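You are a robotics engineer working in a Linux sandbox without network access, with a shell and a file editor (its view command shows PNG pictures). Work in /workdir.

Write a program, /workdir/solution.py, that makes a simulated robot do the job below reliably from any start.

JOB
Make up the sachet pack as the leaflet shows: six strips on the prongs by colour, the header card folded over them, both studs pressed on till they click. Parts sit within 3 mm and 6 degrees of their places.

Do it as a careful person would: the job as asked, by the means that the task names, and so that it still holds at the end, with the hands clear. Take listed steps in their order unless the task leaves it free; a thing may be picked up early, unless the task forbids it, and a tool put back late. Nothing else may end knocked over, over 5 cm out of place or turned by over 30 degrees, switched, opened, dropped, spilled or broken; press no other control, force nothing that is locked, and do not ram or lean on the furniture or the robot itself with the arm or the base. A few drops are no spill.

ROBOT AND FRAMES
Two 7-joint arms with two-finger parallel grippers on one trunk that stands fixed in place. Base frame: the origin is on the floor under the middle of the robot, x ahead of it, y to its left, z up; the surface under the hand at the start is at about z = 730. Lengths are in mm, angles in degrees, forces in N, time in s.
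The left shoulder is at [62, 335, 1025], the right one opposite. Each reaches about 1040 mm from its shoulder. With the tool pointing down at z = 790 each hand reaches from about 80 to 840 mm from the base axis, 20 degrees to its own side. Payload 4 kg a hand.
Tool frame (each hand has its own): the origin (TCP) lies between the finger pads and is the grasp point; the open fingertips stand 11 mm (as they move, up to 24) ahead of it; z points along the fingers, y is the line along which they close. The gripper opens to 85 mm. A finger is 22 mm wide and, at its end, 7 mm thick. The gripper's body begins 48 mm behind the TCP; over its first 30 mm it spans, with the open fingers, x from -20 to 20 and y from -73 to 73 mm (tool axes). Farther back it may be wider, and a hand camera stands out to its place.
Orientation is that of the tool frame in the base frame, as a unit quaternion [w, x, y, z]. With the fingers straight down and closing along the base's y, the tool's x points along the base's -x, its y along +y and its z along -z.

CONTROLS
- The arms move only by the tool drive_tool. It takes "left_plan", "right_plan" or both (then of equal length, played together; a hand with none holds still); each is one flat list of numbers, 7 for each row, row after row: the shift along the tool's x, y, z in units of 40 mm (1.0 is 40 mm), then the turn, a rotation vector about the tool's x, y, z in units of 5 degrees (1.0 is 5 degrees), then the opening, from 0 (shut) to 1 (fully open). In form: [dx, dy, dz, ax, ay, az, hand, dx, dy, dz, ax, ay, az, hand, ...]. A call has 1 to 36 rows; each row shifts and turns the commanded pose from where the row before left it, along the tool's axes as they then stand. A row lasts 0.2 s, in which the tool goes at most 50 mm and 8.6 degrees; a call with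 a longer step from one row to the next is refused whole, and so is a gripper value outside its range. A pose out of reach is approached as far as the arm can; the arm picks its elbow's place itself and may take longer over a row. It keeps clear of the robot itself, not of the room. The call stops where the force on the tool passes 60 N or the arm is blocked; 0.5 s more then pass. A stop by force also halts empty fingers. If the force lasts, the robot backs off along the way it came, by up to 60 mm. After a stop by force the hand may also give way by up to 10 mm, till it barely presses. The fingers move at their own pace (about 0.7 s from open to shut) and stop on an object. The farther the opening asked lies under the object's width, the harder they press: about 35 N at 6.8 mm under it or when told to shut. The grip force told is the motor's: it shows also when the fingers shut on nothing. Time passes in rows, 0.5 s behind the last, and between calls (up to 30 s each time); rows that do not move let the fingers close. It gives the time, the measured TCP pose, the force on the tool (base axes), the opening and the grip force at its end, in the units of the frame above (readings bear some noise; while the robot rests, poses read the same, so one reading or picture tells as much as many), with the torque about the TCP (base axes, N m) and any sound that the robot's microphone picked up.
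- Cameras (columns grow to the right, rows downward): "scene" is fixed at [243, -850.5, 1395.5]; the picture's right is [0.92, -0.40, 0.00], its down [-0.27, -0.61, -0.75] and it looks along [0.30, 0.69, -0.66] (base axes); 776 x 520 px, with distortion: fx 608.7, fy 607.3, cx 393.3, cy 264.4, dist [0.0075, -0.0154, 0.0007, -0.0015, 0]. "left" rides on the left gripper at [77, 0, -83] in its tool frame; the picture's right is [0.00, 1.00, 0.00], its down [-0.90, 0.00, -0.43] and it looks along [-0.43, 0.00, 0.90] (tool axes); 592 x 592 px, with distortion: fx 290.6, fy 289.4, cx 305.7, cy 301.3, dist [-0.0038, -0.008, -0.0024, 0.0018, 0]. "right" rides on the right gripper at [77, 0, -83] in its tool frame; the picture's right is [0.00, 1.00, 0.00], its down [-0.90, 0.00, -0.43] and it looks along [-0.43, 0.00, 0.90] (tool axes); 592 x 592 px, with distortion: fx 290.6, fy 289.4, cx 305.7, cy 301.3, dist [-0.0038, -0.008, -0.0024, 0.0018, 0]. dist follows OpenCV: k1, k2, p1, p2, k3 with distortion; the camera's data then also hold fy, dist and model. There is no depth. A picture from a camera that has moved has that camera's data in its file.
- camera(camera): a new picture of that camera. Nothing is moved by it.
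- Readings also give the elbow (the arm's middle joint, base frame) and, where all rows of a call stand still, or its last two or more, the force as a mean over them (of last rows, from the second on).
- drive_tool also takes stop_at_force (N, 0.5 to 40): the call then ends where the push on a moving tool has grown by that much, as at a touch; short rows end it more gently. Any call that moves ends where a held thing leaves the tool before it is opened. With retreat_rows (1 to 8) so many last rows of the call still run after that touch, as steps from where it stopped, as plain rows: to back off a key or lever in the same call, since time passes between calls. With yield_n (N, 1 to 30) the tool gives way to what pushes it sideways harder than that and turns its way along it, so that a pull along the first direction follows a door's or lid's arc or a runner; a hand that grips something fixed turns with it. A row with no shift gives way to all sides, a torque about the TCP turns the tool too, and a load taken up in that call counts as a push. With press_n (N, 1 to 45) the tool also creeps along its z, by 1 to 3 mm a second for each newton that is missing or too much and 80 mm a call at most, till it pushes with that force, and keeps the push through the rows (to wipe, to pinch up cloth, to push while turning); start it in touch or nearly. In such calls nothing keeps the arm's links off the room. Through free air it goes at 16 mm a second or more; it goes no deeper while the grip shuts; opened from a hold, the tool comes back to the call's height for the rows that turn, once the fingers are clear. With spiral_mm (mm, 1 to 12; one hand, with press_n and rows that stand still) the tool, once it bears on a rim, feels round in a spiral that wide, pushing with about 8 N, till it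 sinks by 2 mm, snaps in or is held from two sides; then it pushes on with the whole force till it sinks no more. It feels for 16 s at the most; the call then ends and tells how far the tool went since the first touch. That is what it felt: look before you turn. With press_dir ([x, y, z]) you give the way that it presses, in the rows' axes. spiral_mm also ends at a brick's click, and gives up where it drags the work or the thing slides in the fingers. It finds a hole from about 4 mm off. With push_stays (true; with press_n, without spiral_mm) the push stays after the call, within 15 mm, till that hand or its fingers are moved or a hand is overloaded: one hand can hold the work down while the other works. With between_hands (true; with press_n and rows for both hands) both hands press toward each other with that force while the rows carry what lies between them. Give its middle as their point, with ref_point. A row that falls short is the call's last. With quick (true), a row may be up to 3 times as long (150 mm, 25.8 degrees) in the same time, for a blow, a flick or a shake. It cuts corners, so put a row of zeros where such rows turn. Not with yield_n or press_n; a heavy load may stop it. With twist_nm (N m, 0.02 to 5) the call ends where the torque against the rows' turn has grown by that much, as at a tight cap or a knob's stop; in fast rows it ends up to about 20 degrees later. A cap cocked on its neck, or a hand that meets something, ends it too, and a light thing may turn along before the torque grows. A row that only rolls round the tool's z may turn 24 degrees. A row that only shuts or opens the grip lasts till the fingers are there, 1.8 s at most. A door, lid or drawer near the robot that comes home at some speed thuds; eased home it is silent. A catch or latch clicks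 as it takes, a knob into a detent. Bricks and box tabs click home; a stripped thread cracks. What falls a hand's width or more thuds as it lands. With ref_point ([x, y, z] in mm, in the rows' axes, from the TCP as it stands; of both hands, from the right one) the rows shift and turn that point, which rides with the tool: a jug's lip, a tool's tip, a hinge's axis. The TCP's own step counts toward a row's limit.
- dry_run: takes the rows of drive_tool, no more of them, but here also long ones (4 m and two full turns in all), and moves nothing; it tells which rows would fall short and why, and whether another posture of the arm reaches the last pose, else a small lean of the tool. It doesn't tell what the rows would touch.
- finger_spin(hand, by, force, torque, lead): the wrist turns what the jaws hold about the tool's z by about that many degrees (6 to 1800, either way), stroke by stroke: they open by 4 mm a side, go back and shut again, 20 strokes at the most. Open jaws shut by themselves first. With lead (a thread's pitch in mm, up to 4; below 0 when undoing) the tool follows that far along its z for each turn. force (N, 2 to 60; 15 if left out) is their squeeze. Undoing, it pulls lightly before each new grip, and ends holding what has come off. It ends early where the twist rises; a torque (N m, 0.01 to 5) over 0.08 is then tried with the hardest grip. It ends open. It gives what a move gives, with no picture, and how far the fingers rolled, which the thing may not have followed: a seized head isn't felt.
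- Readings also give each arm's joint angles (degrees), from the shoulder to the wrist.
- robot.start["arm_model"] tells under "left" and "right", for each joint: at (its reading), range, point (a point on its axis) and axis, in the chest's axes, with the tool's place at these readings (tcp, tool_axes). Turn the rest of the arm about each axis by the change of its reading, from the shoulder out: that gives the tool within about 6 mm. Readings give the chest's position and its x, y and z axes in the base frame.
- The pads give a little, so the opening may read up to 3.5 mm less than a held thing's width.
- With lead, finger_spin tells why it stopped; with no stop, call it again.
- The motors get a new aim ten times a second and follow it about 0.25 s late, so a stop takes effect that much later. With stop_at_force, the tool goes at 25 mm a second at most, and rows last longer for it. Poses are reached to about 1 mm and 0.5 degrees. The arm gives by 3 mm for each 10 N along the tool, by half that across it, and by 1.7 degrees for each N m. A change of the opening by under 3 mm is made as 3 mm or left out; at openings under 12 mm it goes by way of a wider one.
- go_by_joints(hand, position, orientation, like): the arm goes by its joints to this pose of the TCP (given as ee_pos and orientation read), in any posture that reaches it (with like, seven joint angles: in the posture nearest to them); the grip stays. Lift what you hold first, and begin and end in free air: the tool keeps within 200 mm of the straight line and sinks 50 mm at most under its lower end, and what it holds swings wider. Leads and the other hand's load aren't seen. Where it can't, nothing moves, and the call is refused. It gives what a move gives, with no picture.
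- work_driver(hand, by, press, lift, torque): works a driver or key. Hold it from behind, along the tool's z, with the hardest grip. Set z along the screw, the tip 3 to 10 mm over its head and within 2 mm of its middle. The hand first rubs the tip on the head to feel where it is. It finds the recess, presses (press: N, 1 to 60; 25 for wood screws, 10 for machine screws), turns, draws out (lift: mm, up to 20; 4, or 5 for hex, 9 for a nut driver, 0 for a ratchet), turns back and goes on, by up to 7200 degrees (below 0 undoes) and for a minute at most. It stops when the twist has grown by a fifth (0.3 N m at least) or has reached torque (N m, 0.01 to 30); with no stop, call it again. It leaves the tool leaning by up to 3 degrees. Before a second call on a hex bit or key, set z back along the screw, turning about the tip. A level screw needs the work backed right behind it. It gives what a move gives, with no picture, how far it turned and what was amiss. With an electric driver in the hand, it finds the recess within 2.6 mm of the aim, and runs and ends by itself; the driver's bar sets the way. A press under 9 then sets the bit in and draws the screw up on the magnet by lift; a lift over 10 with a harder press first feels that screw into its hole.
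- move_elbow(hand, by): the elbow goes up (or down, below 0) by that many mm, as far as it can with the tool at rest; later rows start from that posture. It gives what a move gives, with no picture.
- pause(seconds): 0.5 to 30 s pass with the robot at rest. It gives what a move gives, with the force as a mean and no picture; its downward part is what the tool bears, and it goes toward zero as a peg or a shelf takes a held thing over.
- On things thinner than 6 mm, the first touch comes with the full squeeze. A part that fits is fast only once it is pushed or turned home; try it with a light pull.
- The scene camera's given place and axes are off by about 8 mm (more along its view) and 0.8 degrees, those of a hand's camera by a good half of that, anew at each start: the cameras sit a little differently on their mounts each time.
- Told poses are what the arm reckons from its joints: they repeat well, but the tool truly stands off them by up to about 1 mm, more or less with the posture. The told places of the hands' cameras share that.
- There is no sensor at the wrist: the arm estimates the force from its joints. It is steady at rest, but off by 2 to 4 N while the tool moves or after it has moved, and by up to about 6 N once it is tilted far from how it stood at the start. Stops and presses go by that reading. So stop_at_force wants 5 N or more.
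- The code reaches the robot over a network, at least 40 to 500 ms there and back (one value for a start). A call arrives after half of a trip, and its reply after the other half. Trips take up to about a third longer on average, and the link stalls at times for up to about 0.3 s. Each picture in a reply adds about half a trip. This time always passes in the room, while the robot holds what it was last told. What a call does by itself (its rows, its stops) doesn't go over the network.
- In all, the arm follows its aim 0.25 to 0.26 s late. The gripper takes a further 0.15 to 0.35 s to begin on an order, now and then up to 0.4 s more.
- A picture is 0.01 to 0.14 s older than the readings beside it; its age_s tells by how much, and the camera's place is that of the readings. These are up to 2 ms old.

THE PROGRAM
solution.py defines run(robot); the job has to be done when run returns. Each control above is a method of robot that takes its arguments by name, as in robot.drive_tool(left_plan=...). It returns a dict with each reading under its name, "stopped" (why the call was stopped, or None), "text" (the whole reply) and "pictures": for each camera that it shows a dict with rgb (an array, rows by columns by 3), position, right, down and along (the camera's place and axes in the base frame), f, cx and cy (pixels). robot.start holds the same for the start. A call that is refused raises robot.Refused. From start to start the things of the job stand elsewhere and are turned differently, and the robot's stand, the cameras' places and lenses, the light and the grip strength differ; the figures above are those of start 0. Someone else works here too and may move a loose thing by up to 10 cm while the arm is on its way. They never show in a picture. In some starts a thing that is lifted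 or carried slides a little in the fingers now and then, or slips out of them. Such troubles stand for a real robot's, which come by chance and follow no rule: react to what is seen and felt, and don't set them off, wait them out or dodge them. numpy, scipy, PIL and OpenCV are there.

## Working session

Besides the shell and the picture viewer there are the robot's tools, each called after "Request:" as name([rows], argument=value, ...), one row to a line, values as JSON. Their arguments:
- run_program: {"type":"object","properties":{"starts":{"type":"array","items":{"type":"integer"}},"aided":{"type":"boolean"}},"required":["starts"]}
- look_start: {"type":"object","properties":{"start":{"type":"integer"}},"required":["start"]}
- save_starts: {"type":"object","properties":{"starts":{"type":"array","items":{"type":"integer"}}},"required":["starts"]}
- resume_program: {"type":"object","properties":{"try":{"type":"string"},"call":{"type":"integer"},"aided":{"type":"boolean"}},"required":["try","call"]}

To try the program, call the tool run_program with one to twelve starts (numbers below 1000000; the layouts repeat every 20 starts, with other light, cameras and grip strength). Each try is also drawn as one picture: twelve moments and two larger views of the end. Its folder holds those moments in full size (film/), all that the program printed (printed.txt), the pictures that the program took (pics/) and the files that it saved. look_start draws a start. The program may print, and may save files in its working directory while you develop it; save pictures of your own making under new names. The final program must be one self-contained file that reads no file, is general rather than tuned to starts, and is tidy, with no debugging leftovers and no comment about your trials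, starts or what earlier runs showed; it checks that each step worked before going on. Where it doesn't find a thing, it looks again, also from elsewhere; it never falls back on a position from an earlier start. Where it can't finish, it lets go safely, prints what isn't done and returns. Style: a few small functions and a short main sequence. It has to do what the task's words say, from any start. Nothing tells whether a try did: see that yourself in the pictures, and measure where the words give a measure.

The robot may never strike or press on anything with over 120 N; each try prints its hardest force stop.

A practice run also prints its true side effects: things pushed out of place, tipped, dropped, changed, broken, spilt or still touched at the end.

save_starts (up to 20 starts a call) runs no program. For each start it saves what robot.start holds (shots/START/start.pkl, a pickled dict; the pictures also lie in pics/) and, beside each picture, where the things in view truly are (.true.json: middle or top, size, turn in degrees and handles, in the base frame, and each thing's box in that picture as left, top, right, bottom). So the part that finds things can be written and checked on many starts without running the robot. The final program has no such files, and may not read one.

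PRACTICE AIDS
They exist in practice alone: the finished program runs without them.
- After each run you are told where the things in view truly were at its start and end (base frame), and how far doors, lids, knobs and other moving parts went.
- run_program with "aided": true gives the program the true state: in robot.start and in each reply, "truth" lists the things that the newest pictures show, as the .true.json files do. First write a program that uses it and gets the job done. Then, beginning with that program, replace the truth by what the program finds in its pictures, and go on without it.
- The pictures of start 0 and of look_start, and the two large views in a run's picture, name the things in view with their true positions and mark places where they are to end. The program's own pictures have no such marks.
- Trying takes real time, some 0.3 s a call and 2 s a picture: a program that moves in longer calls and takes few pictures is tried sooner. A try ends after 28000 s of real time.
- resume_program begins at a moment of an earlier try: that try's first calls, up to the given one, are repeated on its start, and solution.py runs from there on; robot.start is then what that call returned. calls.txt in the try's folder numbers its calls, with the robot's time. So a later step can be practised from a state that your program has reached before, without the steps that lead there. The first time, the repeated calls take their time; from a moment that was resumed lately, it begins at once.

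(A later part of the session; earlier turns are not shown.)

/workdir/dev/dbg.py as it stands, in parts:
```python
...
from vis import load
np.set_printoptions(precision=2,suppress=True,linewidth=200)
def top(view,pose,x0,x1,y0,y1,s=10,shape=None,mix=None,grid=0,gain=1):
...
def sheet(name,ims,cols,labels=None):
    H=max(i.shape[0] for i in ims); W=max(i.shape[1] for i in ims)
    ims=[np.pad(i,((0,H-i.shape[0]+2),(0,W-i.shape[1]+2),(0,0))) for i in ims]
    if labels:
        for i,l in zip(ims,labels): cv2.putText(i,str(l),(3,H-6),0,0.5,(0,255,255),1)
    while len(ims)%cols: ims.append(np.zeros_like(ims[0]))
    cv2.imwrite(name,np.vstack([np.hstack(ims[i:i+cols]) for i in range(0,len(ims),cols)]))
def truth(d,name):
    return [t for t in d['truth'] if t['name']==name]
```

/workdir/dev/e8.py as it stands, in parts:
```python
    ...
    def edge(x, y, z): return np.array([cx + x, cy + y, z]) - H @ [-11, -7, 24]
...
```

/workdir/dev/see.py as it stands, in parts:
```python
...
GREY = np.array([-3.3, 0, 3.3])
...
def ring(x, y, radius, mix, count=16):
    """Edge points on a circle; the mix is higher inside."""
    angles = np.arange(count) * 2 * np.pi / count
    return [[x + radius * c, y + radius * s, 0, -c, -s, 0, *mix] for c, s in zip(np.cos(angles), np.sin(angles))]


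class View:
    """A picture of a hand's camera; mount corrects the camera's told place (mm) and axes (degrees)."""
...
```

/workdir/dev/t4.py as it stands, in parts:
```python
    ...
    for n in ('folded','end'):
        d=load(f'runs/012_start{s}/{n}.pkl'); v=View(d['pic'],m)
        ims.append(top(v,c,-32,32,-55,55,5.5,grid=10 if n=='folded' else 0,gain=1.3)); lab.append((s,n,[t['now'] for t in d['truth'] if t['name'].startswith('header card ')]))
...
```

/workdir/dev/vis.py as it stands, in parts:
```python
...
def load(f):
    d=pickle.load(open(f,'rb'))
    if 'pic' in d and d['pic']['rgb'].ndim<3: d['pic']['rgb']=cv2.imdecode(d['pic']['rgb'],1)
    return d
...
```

View /workdir/v/a.png

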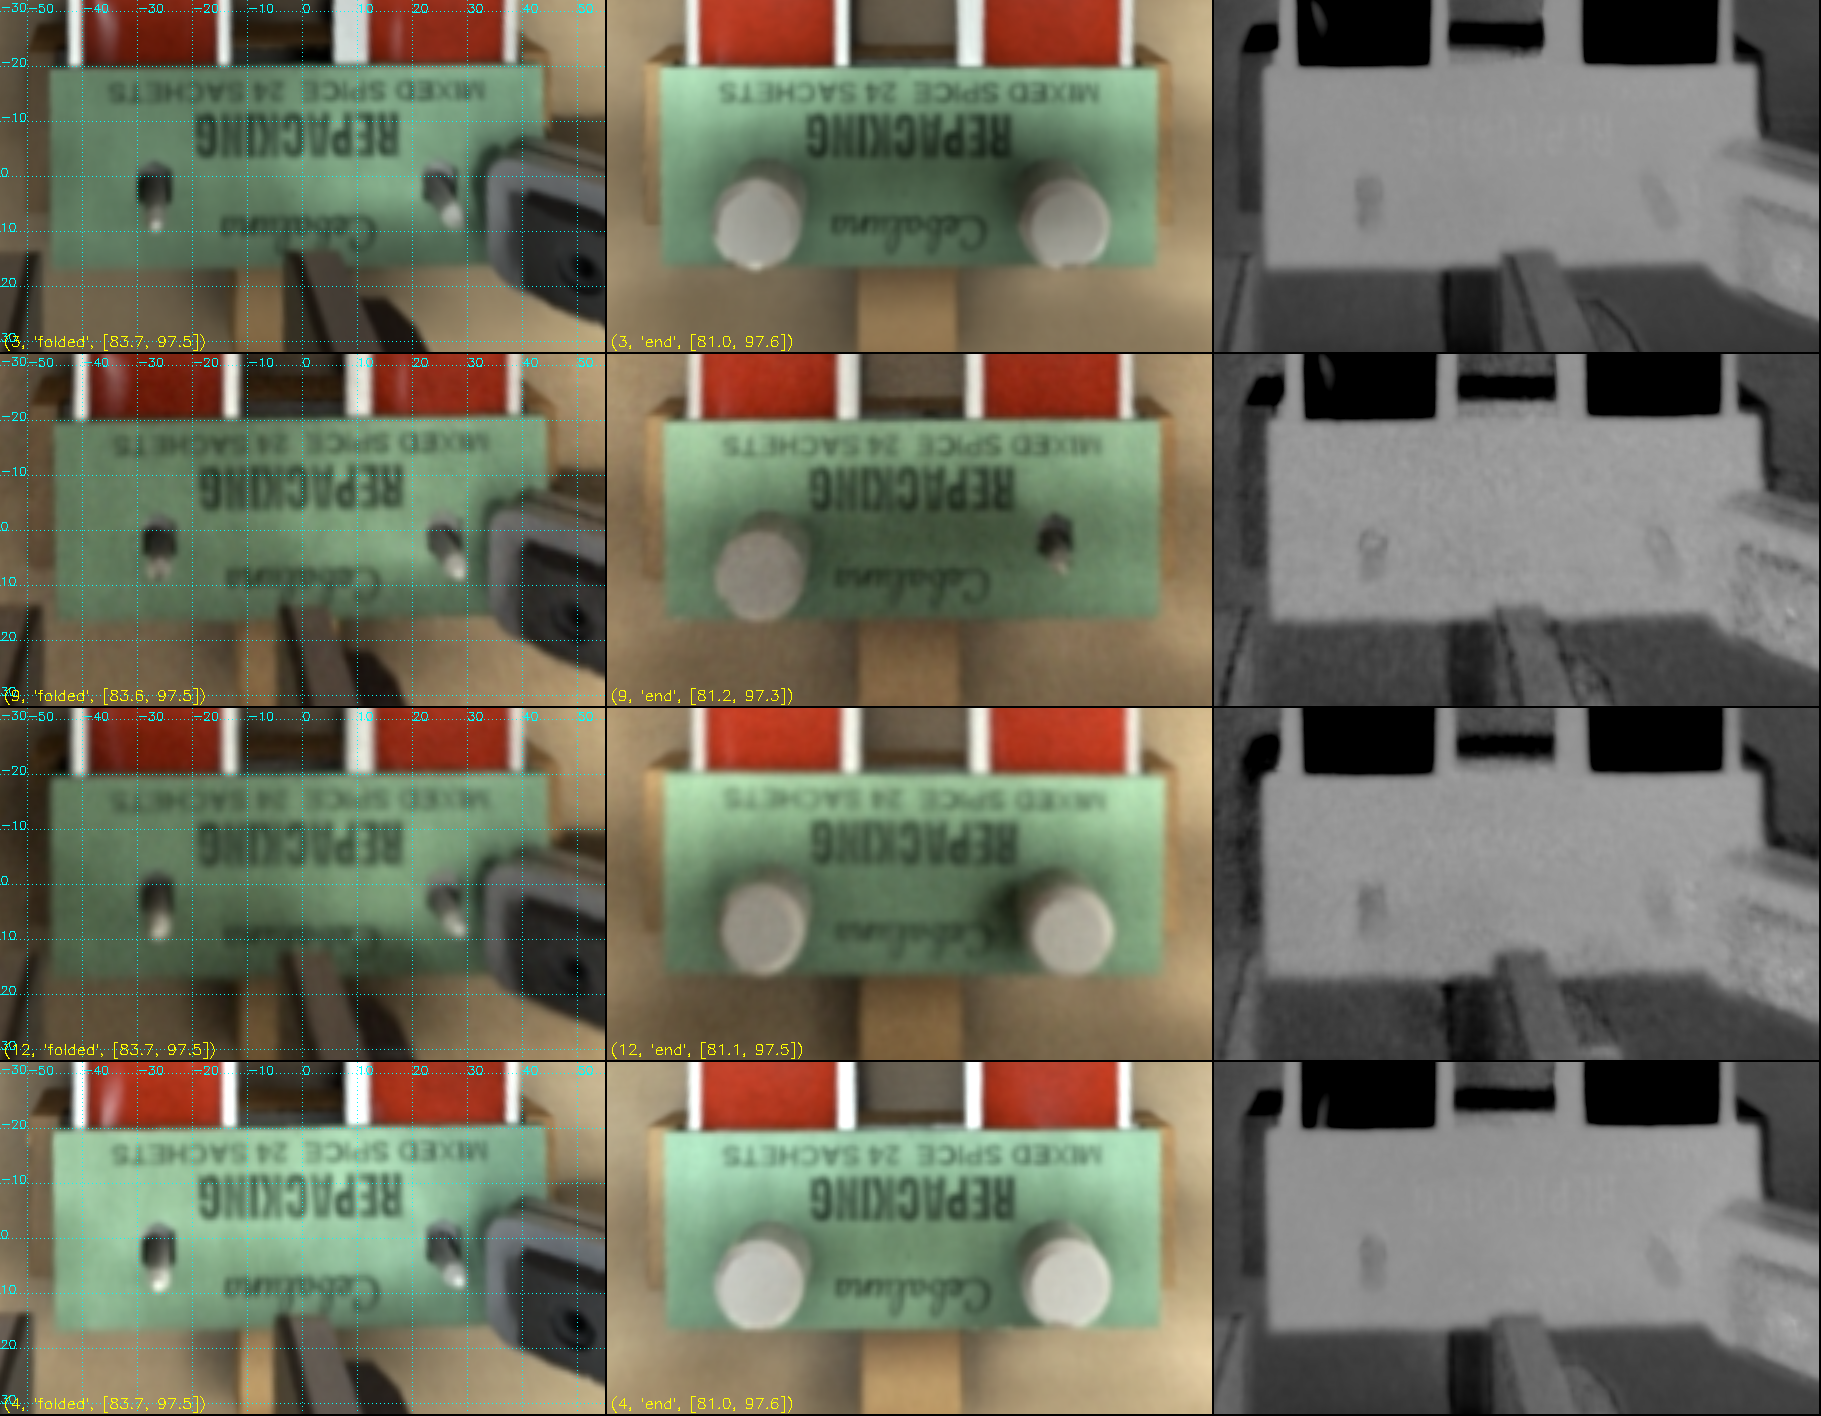

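```bash
cd /workdir && cat > dev/t5.py <<'E'
from dbg import *
ims=[];lab=[]
for s,k in ((3,0),(3,1),(9,0),(12,1),(4,1)):
    m=np.load(f'v/mount{s}.npy'); c=np.load(f'v/card{s}.npy')
    for n in ('sover','snear','sat','sgrip','sup','sabove'):
        d=load(f'runs/012_start{s}/{n}{k}.pkl'); v=View(d['pic'],m)
        cx,cy,_=truth(load(f'runs/012_start{s}/cal0.pkl'),'header card')[0]['centre']
        tcp=v.picture['position']+[77,0,0]
        t=min(truth(d,'fastener stud'),key=lambda t:np.hypot(*(t['centre']-tcp)[:2]))
        p=np.r_[np.array(t['centre'])+[c[0]-cx,c[1]-cy,6],0,0,0]
        a=top(v,p,-22,14,-13,13,6,np.array(ring(0,0,7.5,GREY)),gain=1.5); b=top(v,p,-22,14,-13,13,6,mix=GREY)
        ims.append(np.hstack([a,b])); lab.append(f'{s} {n}{k}')
sheet('v/a.png',ims,6,lab)
E
python dev/t5.py
```

```text
(no output)
```

View /workdir/v/a.png

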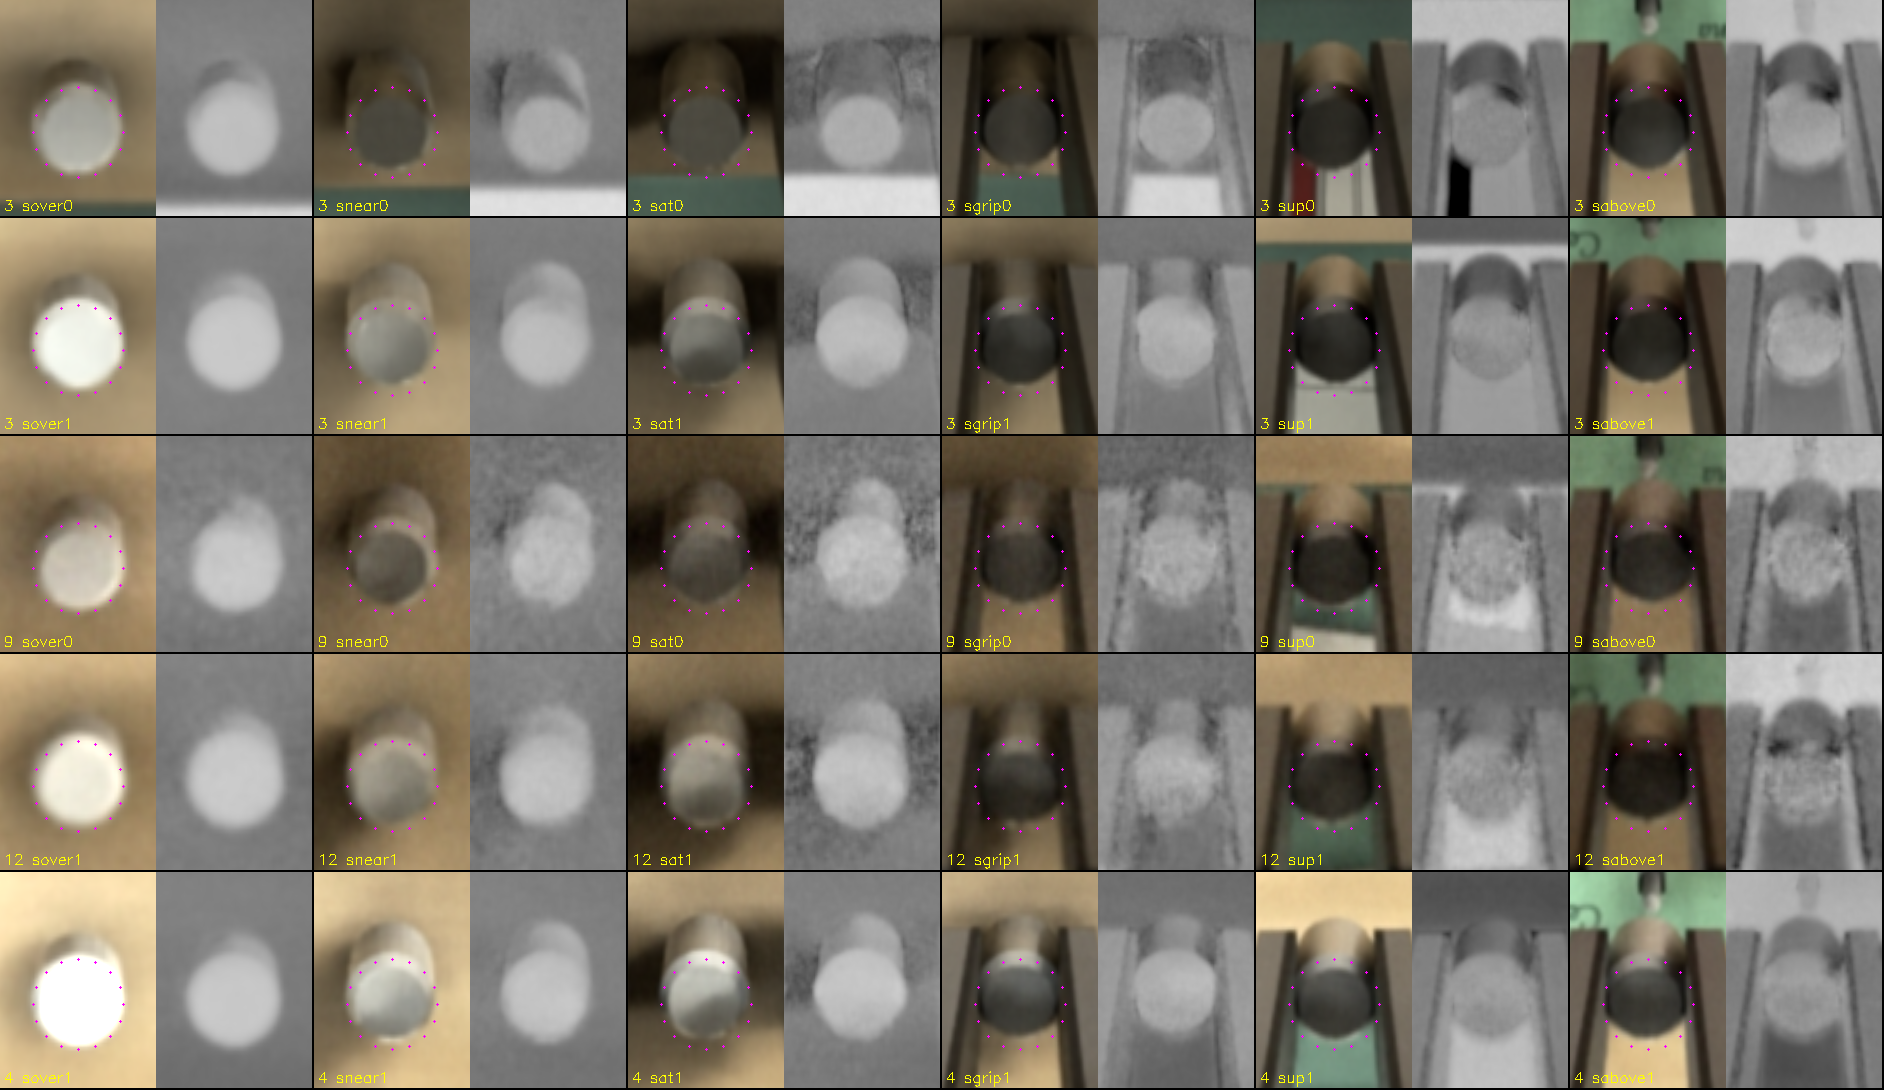

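```bash
cd /workdir && cat > dev/see.py <<'E'
import cv2
import numpy as np
from scipy.ndimage import gaussian_filter1d
from scipy.optimize import least_squares
from scipy.spatial.transform import Rotation


# ---------------------------------------------------------------- poses: x, y, z, yaw, pitch, roll

def pose(x=0, y=0, z=0, yaw=0, pitch=0, roll=0):
    return np.array([x, y, z, yaw, pitch, roll], float)


def turn(angles):
    return Rotation.from_euler('ZYX', angles, degrees=True).as_matrix()


def angles_of(matrix):
    return Rotation.from_matrix(matrix).as_euler('ZYX', degrees=True)


def at(frame, points):
    return frame[:3] + np.asarray(points, float) @ turn(frame[3:]).T


def join(frame, local):
    return np.r_[at(frame, local[:3]), angles_of(turn(frame[3:]) @ turn(local[3:]))]


def inverse(frame):
    back = turn(frame[3:]).T
    return np.r_[-back @ frame[:3], angles_of(back)]


def within(frame, other):
    """The other pose as seen from the frame."""
    return join(inverse(frame), other)


# ---------------------------------------------------------------- shapes: rows of point, direction, colour mix

GREY = (-3.3, 0, 3.3)
WHITE = (-2.0, 0, 3.0)
BLUE = (0, 0, 1.5)
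GREEN = (-2.5, 2.5, 0)
DARK = (-0.5, -0.5, -0.5)


def line(start, end, mix):
    """Edge points from start to end; the colour mix is higher on their left."""
    start, end = np.array(start, float), np.array(end, float)
    length = np.linalg.norm(end - start)
    dx, dy = (end - start) / length
    return [[*point, 0, -dy, dx, 0, *mix] for point in np.linspace(start, end, int(length / 2.5) + 1)]


def arc(radius, mix, first=0, last=340, z=0):
    """Edge points on a circle; the colour mix is higher inside."""
    angles = np.radians(np.arange(first, last + 1, 20))
    return [[radius * c, radius * s, z, -c, -s, 0, *mix] for c, s in zip(np.cos(angles), np.sin(angles))]


OPEN_CARD = np.array(line((68, -43), (68, 43), GREY) + line((66, 45), (18, 45), GREY)
                     + line((18, -45), (66, -45), GREY) + line((-18, 43), (-18, -43), GREY))
TAB = np.array(line((8, -13), (8, 13), WHITE) + arc(3, np.negative(WHITE)))
STRIP = np.vstack([TAB, line((6, 15), (-46, 15), WHITE), line((-46, -15), (6, -15), WHITE),
                   line((-12, 9), (-12, -11), BLUE), line((-44, -9), (-44, 11), BLUE),
                   line((-42, 12.5), (-16, 12.5), BLUE), line((-14, -12.5), (-40, -12.5), BLUE)])
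STUD = np.array(arc(7.2, GREY))
HELD_STUD = np.array(arc(7.2, DARK, -50, 50) + arc(7.2, np.negative(GREEN), 130, 230, z=-10))
COVER = np.array(line((-18, 43), (-18, -43), GREEN) + line((-16, -45), (16, -45), GREEN)
                 + line((16, 45), (-16, 45), GREEN))


class View:
    """A picture of a hand's camera; mount corrects the camera's told place and axes."""

    def __init__(self, picture, mount):
        self.picture, self.mount = picture, mount
        self.rgb = cv2.GaussianBlur(picture['rgb'].astype(np.float32), (0, 0), 0.6)
        self.axes = np.array([picture[name] for name in ('right', 'down', 'along')], float)

    def pixels(self, points, mount=None):
        picture, mount = self.picture, self.mount if mount is None else mount
        local = ((points - picture['position']) @ self.axes.T - mount[:3]) @ turn(mount[3:])
        x, y = np.clip(np.moveaxis(local[..., :2] / np.maximum(local[..., 2:], 1), -1, 0), -1.5, 1.5)
        k1, k2, p1, p2, k3 = picture['dist']
        r2 = x * x + y * y
        gain = 1 + r2 * (k1 + r2 * (k2 + r2 * k3))
        u = x * gain + 2 * p1 * x * y + p2 * (r2 + 2 * x * x)
        v = y * gain + 2 * p2 * x * y + p1 * (r2 + 2 * y * y)
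        return np.stack([picture['f'] * u + picture['cx'], picture['fy'] * v + picture['cy']], -1)

    def colours(self, points):
        """The colours seen at a two-dimensional array of points."""
        return cv2.remap(self.rgb, self.pixels(points).astype(np.float32), None, cv2.INTER_LINEAR) + 8

    def patch(self, frame, half_x, half_y, cell):
        """A grid of points round the frame's origin, and their colours."""
        x, y = np.mgrid[-half_x:half_x + 1, -half_y:half_y + 1] * cell
        points = at(frame, np.dstack([x, y, 0 * x]))
        return points, self.colours(points)


def search(view, shape, frame, size, yaws=(0,), cell=1.0, least=0.4):
    """Likely poses of a flat shape within size (x, y) of the frame's origin, the best first."""
    margin = int(np.linalg.norm(shape[:, :2], axis=1).max() / cell) + 3
    points, colours = view.patch(frame, int(size[0] / cell) + margin, int(size[1] / cell) + margin, cell)
    colours /= cv2.blur(colours.mean(2), (7, 7))[..., None]
    maps = {tuple(mix): colours @ np.float32(mix) for mix in np.unique(shape[:, 6:], axis=0)}
    points = points[margin:-margin, margin:-margin]
    rows, columns = points.shape[:2]
    best, best_yaw = np.zeros((2, rows, columns), np.float32)
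    for yaw in yaws:
        score = np.zeros_like(best)
        ends = [np.rint(at(pose(margin, margin, 0, yaw), shape[:, :3] / cell + side * shape[:, 3:6])).astype(int)
                for side in (1.25, -1.25)]
        for (i, j, _), (k, l, _), mix in zip(*ends, shape[:, 6:]):
            image = maps[tuple(mix)]
            score += np.clip(image[i:i + rows, j:j + columns] - image[k:k + rows, l:l + columns], -0.4, 0.4)
        score /= 0.4 * len(shape)
        best_yaw[score > best] = yaw
        best = np.maximum(best, score)
    best = cv2.GaussianBlur(best, (0, 0), 0.7)
    peaks = np.argwhere((best > least) & (best == cv2.dilate(best, np.ones((15, 15)))))
    peaks = sorted(map(tuple, peaks), key=lambda peak: -best[peak])[:40]
    return [pose(*points[peak], frame[3] + best_yaw[peak], *frame[4:]) for peak in peaks]


def edges(view, shape, frame, reach):
    """The shape's points that have an edge within reach, that edge's pixel and the direction across it."""
    axes = turn(frame[3:])
    points, rises = at(frame, shape[:, :3]), shape[:, 3:6] @ axes.T
    steps = np.arange(-reach - 1, reach + 1.01, 0.05)
    colours = view.colours(points[:, None] + steps[:, None] * rises[:, None])
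    profile = (colours * shape[:, None, 6:]).sum(2) / colours.mean((1, 2))[:, None]
    slope = gaussian_filter1d(profile, 7, axis=1, order=1)[:, 20:-20] / 0.05
    best = slope.argmax(1)
    seen = (slope.max(1) > 0.1) & (best > 0) & (best < slope.shape[1] - 1)
    found = points + steps[best + 20, None] * rises
    along = view.pixels(found + np.cross(rises, axes[:, 2])) - view.pixels(found)
    across = along[:, ::-1] * [1, -1] / (np.linalg.norm(along, axis=1, keepdims=True) + 1e-9)
    return shape[seen, :3], view.pixels(found)[seen], across[seen]


def misfit(view, seen, frame):
    points, pixels, across = seen
    return ((view.pixels(at(frame, points)) - pixels) * across).sum(1)


def match(view, shape, frame):
    """The share of the shape's points that lie on an edge."""
    return (abs(misfit(view, edges(view, shape, frame, 1.5), frame)) < 1.3).sum() / len(shape)


def fit(view, shape, guess, play, reaches=(3, 1.5, 1)):
    """Lays the shape on its edges; play tells how far each part of the guess may be off."""
    change = np.zeros(6)
    for reach in reaches:
        seen = edges(view, shape, guess + change * play, reach)
        change = least_squares(lambda c: np.r_[misfit(view, seen, guess + c * play), 0.5 * c], change,
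                               loss='cauchy', f_scale=0.5 * reach).x
    return guess + change * play
E
sed -i 's/^np.set_print/np.set_print/' dev/dbg.py
cat > dev/t6.py <<'E'
from dbg import *
import time
def colour(v,p):
    r,g,b=np.median(v.patch(join(p,pose(-28)),12,9,1)[1],axis=(0,1)); return np.log([r/g,g/b]).round(2)
for s in (3,9,12,4):
    m=np.load(f'v/mount{s}.npy'); c=np.load(f'v/card{s}.npy')
    L=lambda n: load(f'runs/012_start{s}/{n}.pkl')
    d=L('survey'); cx,cy,_=truth(d,'header card')[0]['centre']; off=c[:3]-[cx,cy,755]
    v=View(d['pic'],np.zeros(6)); t=time.time()
    C=search(v,OPEN_CARD,pose(480,-250,755),(200,350),range(-20,21,4),2)
    print(s,'card',[( (p-c)[[0,1,3]],round(match(v,OPEN_CARD,fit(v,OPEN_CARD,p,pose(5,5,5,3))),2)) for p in C[:3]],round(time.time()-t,1))
    v.mount=m; t=time.time()
    C=search(v,STRIP,join(c,pose(-70,0,-5)),(180,400),range(-10,11,5))
    for p in C[:9]:
        p=fit(v,STRIP,p,pose(3,3,6,3)); print('   ',within(c,p),round(match(v,STRIP,p),2),round(match(v,TAB,p),2),colour(v,p))
    print(len(C),round(time.time()-t,1))
    C=search(v,STUD,join(c,pose(-70,0,-4.5)),(185,440))
    for p in C[:4]:
        p=fit(v,STUD,p,pose(3,3)); print('   ',within(c,p)[:2],round(match(v,STUD,p),2),end='')
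    print([np.array(t['centre'][:2])-[cx,cy] for t in truth(d,'fastener stud')])
E
python dev/t6.py
```

```text
3 card [(array([-2.17, -1.54, -0.05]), np.float64(0.99)), (array([ 117.83, -153.54,   -4.05]), np.float64(0.57)), (array([-162.17,  222.46,   -0.05]), np.float64(0.53))] 0.1
    [ -7.05 123.76   2.87   0.09   0.     0.  ] 0.99 1.0 [0.11 0.21]
    [  -5.83 -191.74    0.21    0.13    0.      0.  ] 0.98 0.97 [0.09 0.19]
    [  -6.47 -123.79    1.73   -0.19    0.      0.  ] 1.0 1.0 [0.9  0.26]
    [ -45.6  -192.07   -0.47    0.01    0.      0.  ] 0.76 0.1 [0.1  0.21]
    [ -85.3  -190.27    3.51   -0.07    0.      0.  ] 0.75 0.03 [0.1 0.2]
    [-124.87 -190.71    2.41   -0.01    0.      0.  ] 0.74 0.0 [0.1  0.21]
    [ -6.57 261.29  -0.29   0.57   0.     0.  ] 0.96 1.0 [1.05 0.48]
    [-46.84 122.33   6.13   0.1    0.     0.  ] 0.72 0.0 [0.11 0.21]
    [-86.29 122.32   6.07   0.23   0.     0.  ] 0.74 0.0 [0.1  0.19]
38 0.3
    [-116.84  264.88] 0.67    [-151.31  262.99] 0.72    [-51.55 265.05] 0.5    [ -54.82 -263.01] 0.5[array([ 81., 166.]), array([ 90., -71.])]
9 card [(array([ 1.97, -3.04, -0.14]), np.float64(0.98)), (array([-150.03,  212.96,   -0.14]), np.float64(0.53)), (array([-152.03, -149.04,   -0.14]), np.float64(0.46))] 0.1
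    [ -6.76 124.1    3.68   0.06   0.     0.  ] 0.99 1.0 [0.15 0.25]
    [  -5.64 -191.21    0.56   -0.14    0.      0.  ] 0.98 1.0 [0.14 0.21]
    [  -6.48 -123.32    1.76    0.05    0.      0.  ] 1.0 1.0 [0.91 0.26]
    [ -45.67 -190.12    2.72    0.02    0.      0.  ] 0.73 0.03 [0.14 0.23]
    [ -85.58 -189.56    3.93   -0.02    0.      0.  ] 0.76 0.1 [0.14 0.23]
    [-124.92 -190.94    0.69   -0.15    0.      0.  ] 0.74 0.0 [0.14 0.24]
    [-46.17 124.14   3.33   0.12   0.     0.  ] 0.75 0.07 [0.14 0.23]
    [-124.77  122.83    6.77    0.24    0.      0.  ] 0.74 0.0 [0.14 0.22]
    [-85.53 122.5    7.64   0.08   0.     0.  ] 0.74 0.0 [0.14 0.21]
35 0.3
    [-116.77  266.3 ] 0.72    [-151.42  264.01] 0.56    [ -54.27 -261.75] 0.39    [ -53.52 -126.61] 0.33[array([ 51., 150.]), array([  79., -134.])]
12 card [(array([0.47, 5.44, 0.15]), np.float64(0.95)), (array([-153.53, -142.56,    4.15]), np.float64(0.36)), (array([-117.53,  217.44,    0.15]), np.float64(0.43))] 0.1
    [ -6.4  124.9   -0.27   0.     0.     0.  ] 0.99 1.0 [0.14 0.25]
    [-126.25  124.34    6.05   -0.13    0.      0.  ] 0.8 0.24 [0.08 0.13]
    [  -6.1  -193.85   -1.86   -0.14    0.      0.  ] 0.95 1.0 [0.13 0.23]
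    [-46.69 124.95  -1.22  -0.17   0.     0.  ] 0.77 0.24 [0.13 0.23]
    [ -86.54 -190.82    1.9    -0.04    0.      0.  ] 0.72 0.1 [0.13 0.24]
    [-86.55 125.09   1.19   0.22   0.     0.  ] 0.77 0.17 [0.11 0.18]
    [ -46.93 -189.11    4.53   -0.2     0.      0.  ] 0.75 0.1 [0.13 0.24]
    [ -7.55 259.27   4.18  -0.21   0.     0.  ] 0.92 1.0 [1.06 0.51]
    [-125.96 -189.32    4.     -0.18    0.      0.  ] 0.68 0.07 [0.13 0.25]
27 0.3
    [-158.5  -252.11] 0.33    [ -94.97 -127.73] 0.39    [ -56.36 -263.55] 0.39    [-94.41 194.36] 0.44[array([ 72., 132.]), array([  75., -116.])]
4 card [(array([-5.08,  2.9 , -0.07]), np.float64(0.95)), (array([ 112.92, -207.1 ,   -0.07]), np.float64(0.46)), (array([114.92, -45.1 ,   3.93]), np.float64(0.51))] 0.1
    [  -5.67 -192.45   -0.95   -0.14    0.      0.  ] 0.99 1.0 [0.09 0.17]
    [ -6.29 123.79   2.31   0.03   0.     0.  ] 0.99 1.0 [0.1 0.2]
    [  -5.24 -124.87   -2.39   -0.37    0.      0.  ] 1.0 1.0 [0.85 0.21]
    [-124.66 -190.43    4.6    -0.06    0.      0.  ] 0.74 0.0 [0.09 0.18]
    [-124.21 -123.44    6.46   -0.      0.      0.  ] 0.75 0.03 [0.55 0.07]
    [ -45.72 -190.84    3.74   -0.11    0.      0.  ] 0.74 0.0 [0.09 0.19]
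    [ -85.54 -190.98    2.95    0.02    0.      0.  ] 0.77 0.1 [0.1  0.19]
    [  -5.45 -260.6    -1.91   -0.      0.      0.  ] 0.94 1.0 [0.3  1.56]
    [-46.48 122.26   5.33   0.21   0.     0.  ] 0.75 0.07 [0.1  0.19]
38 0.3
    [-154.2  -122.65] 0.83    [-150.29  197.43] 0.61    [-115.88  198.74] 0.83    [ -55.38 -261.9 ] 0.33[array([ 54., 119.]), array([  87., -114.])]
```

```bash
cd /workdir && cat > dev/t7.py <<'E'
from dbg import *
jobs = [('pepper', 125, 26), ('pepper', -193, -26), ('turmeric', 193, 26), ('turmeric', -261, -26), ('chilli', 261, 26), ('chilli', -125, -26)]
def hand(v):  # told hand frame from told camera
    a=v.axes; y=a[0]; z=0.9022*a[2]-0.4314*a[1]; x=np.cross(y,z)
    R=np.c_[x,y,z]; p=v.picture['position']-R@[77,0,-83]
    return np.r_[p,angles_of(R@np.diag([-1,1,-1]))]
if __name__=='__main__':
  for s in (3,9,12,4):
    m=np.load(f'v/mount{s}.npy'); c=np.load(f'v/card{s}.npy')
    L=lambda n: View(load(f'runs/012_start{s}/{n}.pkl')['pic'],m)
    out={n:[] for n in ('over','near','grip','high','above','down','done','done3')}
    for k,(name,sy,py) in enumerate(jobs):
        home=join(c,pose(-6,sy,-0.7))
        for n in ('over','near'):
            v=L(f'{n}{k}'); C=search(v,STRIP,join(home,pose(3,2,-5)),(20,20),range(-10,11,5))
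            p=fit(v,STRIP,C[0],pose(5,5,8,4,4,4)); out[n].append(np.r_[within(home,p),match(v,STRIP,p),match(v,TAB,p)])
        for n in ('grip','high','above','down'):
            v=L(f'{n}{k}'); h=hand(v); g=join(h,pose(34,0,-19.7))
            p=fit(v,STRIP,g,pose(3,1,3,3,5,3)); out[n].append(np.r_[within(h,p),match(v,STRIP,p),match(v,TAB,p)])
        v=L(f'done{k}'); home=join(c,pose(4,py,2.5+k//2*4))
        p=fit(v,STRIP,home,pose(3,3,3,3,2,2)); out['done'].append(np.r_[within(home,p),match(v,STRIP,p),match(v,TAB,p)])
    for n in out:
        if out[n]: o=np.array(out[n]); print(s,n.ljust(6),o.mean(0),o.std(0)[:6],o.min(0)[6:])
E
python dev/t7.py
```

```text
3 over   [-0.82 -0.18  1.14  0.04  0.57 -0.21  1.    1.  ] [0.3  0.2  0.1  0.02 0.28 0.2 ] [0.99 1.  ]
3 near   [-1.11 -0.21  0.82  0.12  0.14  0.24  0.99  1.  ] [0.35 0.24 0.07 0.04 0.14 0.24] [0.99 1.  ]
3 grip   [ 33.82   0.05 -20.03  -0.08  -0.57   0.17   0.99   1.  ] [0.81 0.21 0.24 0.37 0.28 0.38] [0.99 1.  ]
3 high   [ 33.99   0.01 -19.99  -0.11  -1.09   0.56   0.79   0.62] [0.66 0.31 0.35 0.52 0.48 1.57] [0.68 0.21]
3 above  [ 33.69   0.03 -19.81  -0.09  -0.69   0.16   0.79   0.45] [0.78 0.18 0.35 0.31 0.35 0.42] [0.76 0.38]
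3 down   [ 33.8    0.03 -19.96  -0.15  -0.64  -0.12   0.9    0.7 ] [0.76 0.12 0.3  0.18 0.29 0.38] [0.85 0.59]
3 done   [-0.6  -1.51  1.58  0.59  2.27  0.53  0.94  0.91] [1.08 0.25 1.14 0.93 1.71 2.45] [0.83 0.86]
9 over   [-0.63  0.15  0.97  0.06  0.94  0.03  1.    1.  ] [0.35 0.28 0.12 0.04 0.33 0.39] [1. 1.]
9 near   [-1.04  0.08  0.89  0.05  0.12  0.23  0.99  1.  ] [0.5  0.15 0.12 0.06 0.04 0.18] [0.99 1.  ]
9 grip   [ 32.98  -0.08 -20.36   0.18  -0.53   0.11   0.99   1.  ] [0.22 0.07 0.5  0.12 0.05 0.33] [0.99 1.  ]
9 high   [ 33.36   0.05 -20.41   0.4   -1.22   0.39   0.79   0.52] [0.23 0.19 0.44 0.32 0.18 0.35] [0.74 0.41]
9 above  [ 32.86  -0.04 -20.08   0.26  -0.76   0.37   0.86   0.68] [0.21 0.14 0.54 0.24 0.17 0.32] [0.8  0.59]
9 down   [ 33.    -0.09 -20.35   0.14  -0.58   0.09   0.95   0.85] [0.17 0.09 0.58 0.16 0.07 0.12] [0.88 0.72]
9 done   [-0.66  0.13  2.5  -0.51  3.19 -0.5   0.9   0.89] [0.39 0.34 1.4  1.53 2.   3.01] [0.77 0.79]
12 over   [-1.58 -0.1   2.73  0.08  1.43 -0.01  0.99  0.98] [0.49 0.38 0.28 0.03 0.17 0.29] [0.96 0.9 ]
12 near   [-1.8  -0.17  2.2   0.05  0.55  0.24  0.99  0.99] [0.57 0.17 0.16 0.07 0.08 0.26] [0.98 0.97]
12 grip   [ 32.54   0.08 -18.98   0.04  -0.04   0.21   0.99   1.  ] [0.36 0.12 0.32 0.2  0.15 0.23] [0.99 1.  ]
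12 high   [ 32.82   0.16 -19.53   0.15   0.18  -0.28   0.74   0.39] [0.31 0.15 0.91 0.3  1.43 0.67] [0.73 0.38]
12 above  [ 32.54   0.17 -18.78   0.2   -0.34   0.33   0.81   0.46] [0.31 0.21 0.56 0.39 0.91 0.64] [0.77 0.31]
12 down   [ 32.67   0.1  -18.94   0.06  -0.39   0.01   0.9    0.67] [0.34 0.1  0.55 0.17 0.78 0.35] [0.86 0.55]
12 done   [-1.54  0.31  2.86  0.07  2.56 -0.56  0.89  0.86] [0.69 0.31 0.85 0.91 1.44 2.  ] [0.81 0.69]
4 over   [-0.51  0.1   1.01  0.05  0.63  0.13  1.    1.  ] [0.28 0.35 0.14 0.04 0.39 0.13] [0.99 1.  ]
4 near   [-0.86  0.04  0.75  0.04 -0.07  0.12  0.99  1.  ] [0.24 0.37 0.15 0.05 0.06 0.08] [0.99 1.  ]
4 grip   [ 32.33   0.02 -20.17   0.15  -0.48   0.18   0.99   1.  ] [0.4  0.09 0.15 0.14 0.16 0.3 ] [0.99 1.  ]
4 high   [ 32.5    0.13 -20.18   0.31  -0.92   0.32   0.83   0.62] [0.44 0.14 0.19 0.22 0.18 0.28] [0.82 0.62]
4 above  [ 32.11   0.09 -19.81   0.25  -0.63   0.36   0.8    0.46] [0.4  0.07 0.15 0.12 0.14 0.39] [0.77 0.34]
4 down   [ 32.29  -0.01 -20.04   0.06  -0.66  -0.26   0.89   0.66] [0.43 0.06 0.18 0.11 0.19 0.41] [0.85 0.62]
4 done   [-0.54  0.07  1.46  0.13  2.18  0.31  0.92  0.88] [0.7  0.35 0.39 0.81 1.16 1.76] [0.85 0.76]
```

```bash
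cd /workdir && cat > dev/t8.py <<'E'
from t7 import *
G={'tip':line((8, -13), (8, 13), WHITE),'hole':arc(3, np.negative(WHITE)),'L':line((-12, 15), (-46, 15), WHITE),'R':line((-46, -15), (-12, -15), WHITE),'tL':line((6, 15), (-6, 15), WHITE),'tR':line((-6, -15), (6, -15), WHITE),
 'w12':line((-12, 9), (-12, -11), BLUE),'w44':line((-44, -9), (-44, 11), BLUE),'wL':line((-42, 12.5), (-16, 12.5), BLUE),'wR':line((-14, -12.5), (-40, -12.5), BLUE),'w52':line((-52, 9), (-52, -11), BLUE),'w84':line((-84, -9), (-84, 11), BLUE)}
print('         ',*[g.rjust(5) for g in G])
for s in (3,9,12,4):
    m=np.load(f'v/mount{s}.npy'); c=np.load(f'v/card{s}.npy')
    L=lambda n: View(load(f'runs/012_start{s}/{n}.pkl')['pic'],m)
    for n in ('over','near','grip'):
        O=[];P=[]
        for k,(name,sy,py) in enumerate(jobs):
            home=join(c,pose(-6,sy,-0.7)); v=L(f'{n}{k}')
            p=fit(v,STRIP,home,pose(3,3,0,3)); o=[]; P.append(within(home,p)[:2])
            for g,sh in G.items():
                sh=np.array(sh); e=edges(v,sh,p,1.5); r=misfit(v,e,p)
                pts=at(p,sh[:1,:3]); sc=np.linalg.norm(v.pixels(pts+sh[:1,3:6])-v.pixels(pts))
                o.append(np.median(r)/sc)
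            O.append(o)
        print(str(s).rjust(2),n,np.nanmean(O,0),np.mean(P,0))
E
python dev/t8.py
```

```text
            tip  hole     L     R    tL    tR   w12   w44    wL    wR   w52   w84
 3 over [ 0.04 -0.16  0.11  0.15  0.03 -0.   -0.12 -0.17 -0.2  -0.11 -0.28 -0.02] [-0.29 -0.15]
 3 near [ 0.02 -0.08  0.1   0.1  -0.03 -0.1  -0.07 -0.25 -0.16 -0.2  -0.23 -0.12] [-0.37 -0.16]
 3 grip [ 0.07 -0.03 -0.27 -0.21 -0.01 -0.02  0.06 -0.38 -0.15 -0.19 -0.07 -0.26] [-0.38 -1.36]
 9 over [-0.07 -0.2   0.13  0.12  0.03  0.01 -0.09 -0.07 -0.13 -0.18 -0.3   0.07] [-0.16  0.15]
 9 near [ 0.06 -0.13  0.11  0.11 -0.09 -0.04 -0.08 -0.23 -0.11 -0.15 -0.25 -0.05] [-0.3   0.08]
 9 grip [ 0.07 -0.1  -0.1  -0.15 -0.08 -0.1  -0.01 -0.28 -0.09 -0.16 -0.13 -0.1 ] [-0.42  0.1 ]
12 over [ 0.24 -0.52  0.47  0.46  0.25  0.19 -0.01 -0.19 -0.01 -0.03  0.02 -0.32] [-0.43 -0.11]
12 near [ 0.38 -0.34  0.31  0.49  0.12  0.16  0.07 -0.28 -0.1  -0.19  0.16 -0.57] [-0.11 -0.16]
12 grip [ 0.32 -0.22  0.28  0.27  0.13  0.16  0.14 -0.35 -0.1  -0.13  0.2  -0.63] [-0.22  0.04]
 4 over [ 0.05 -0.2   0.11  0.09 -0.02 -0.03 -0.1  -0.15 -0.14 -0.19 -0.32 -0.  ] [-0.07  0.1 ]
 4 near [ 0.12 -0.14  0.04  0.07 -0.03 -0.07 -0.04 -0.3  -0.17 -0.15 -0.15 -0.11] [-0.24  0.04]
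 4 grip [ 0.07 -0.08 -0.13 -0.12 -0.06 -0.11  0.01 -0.36 -0.14 -0.18 -0.12 -0.15] [-0.32 -0.06]
```

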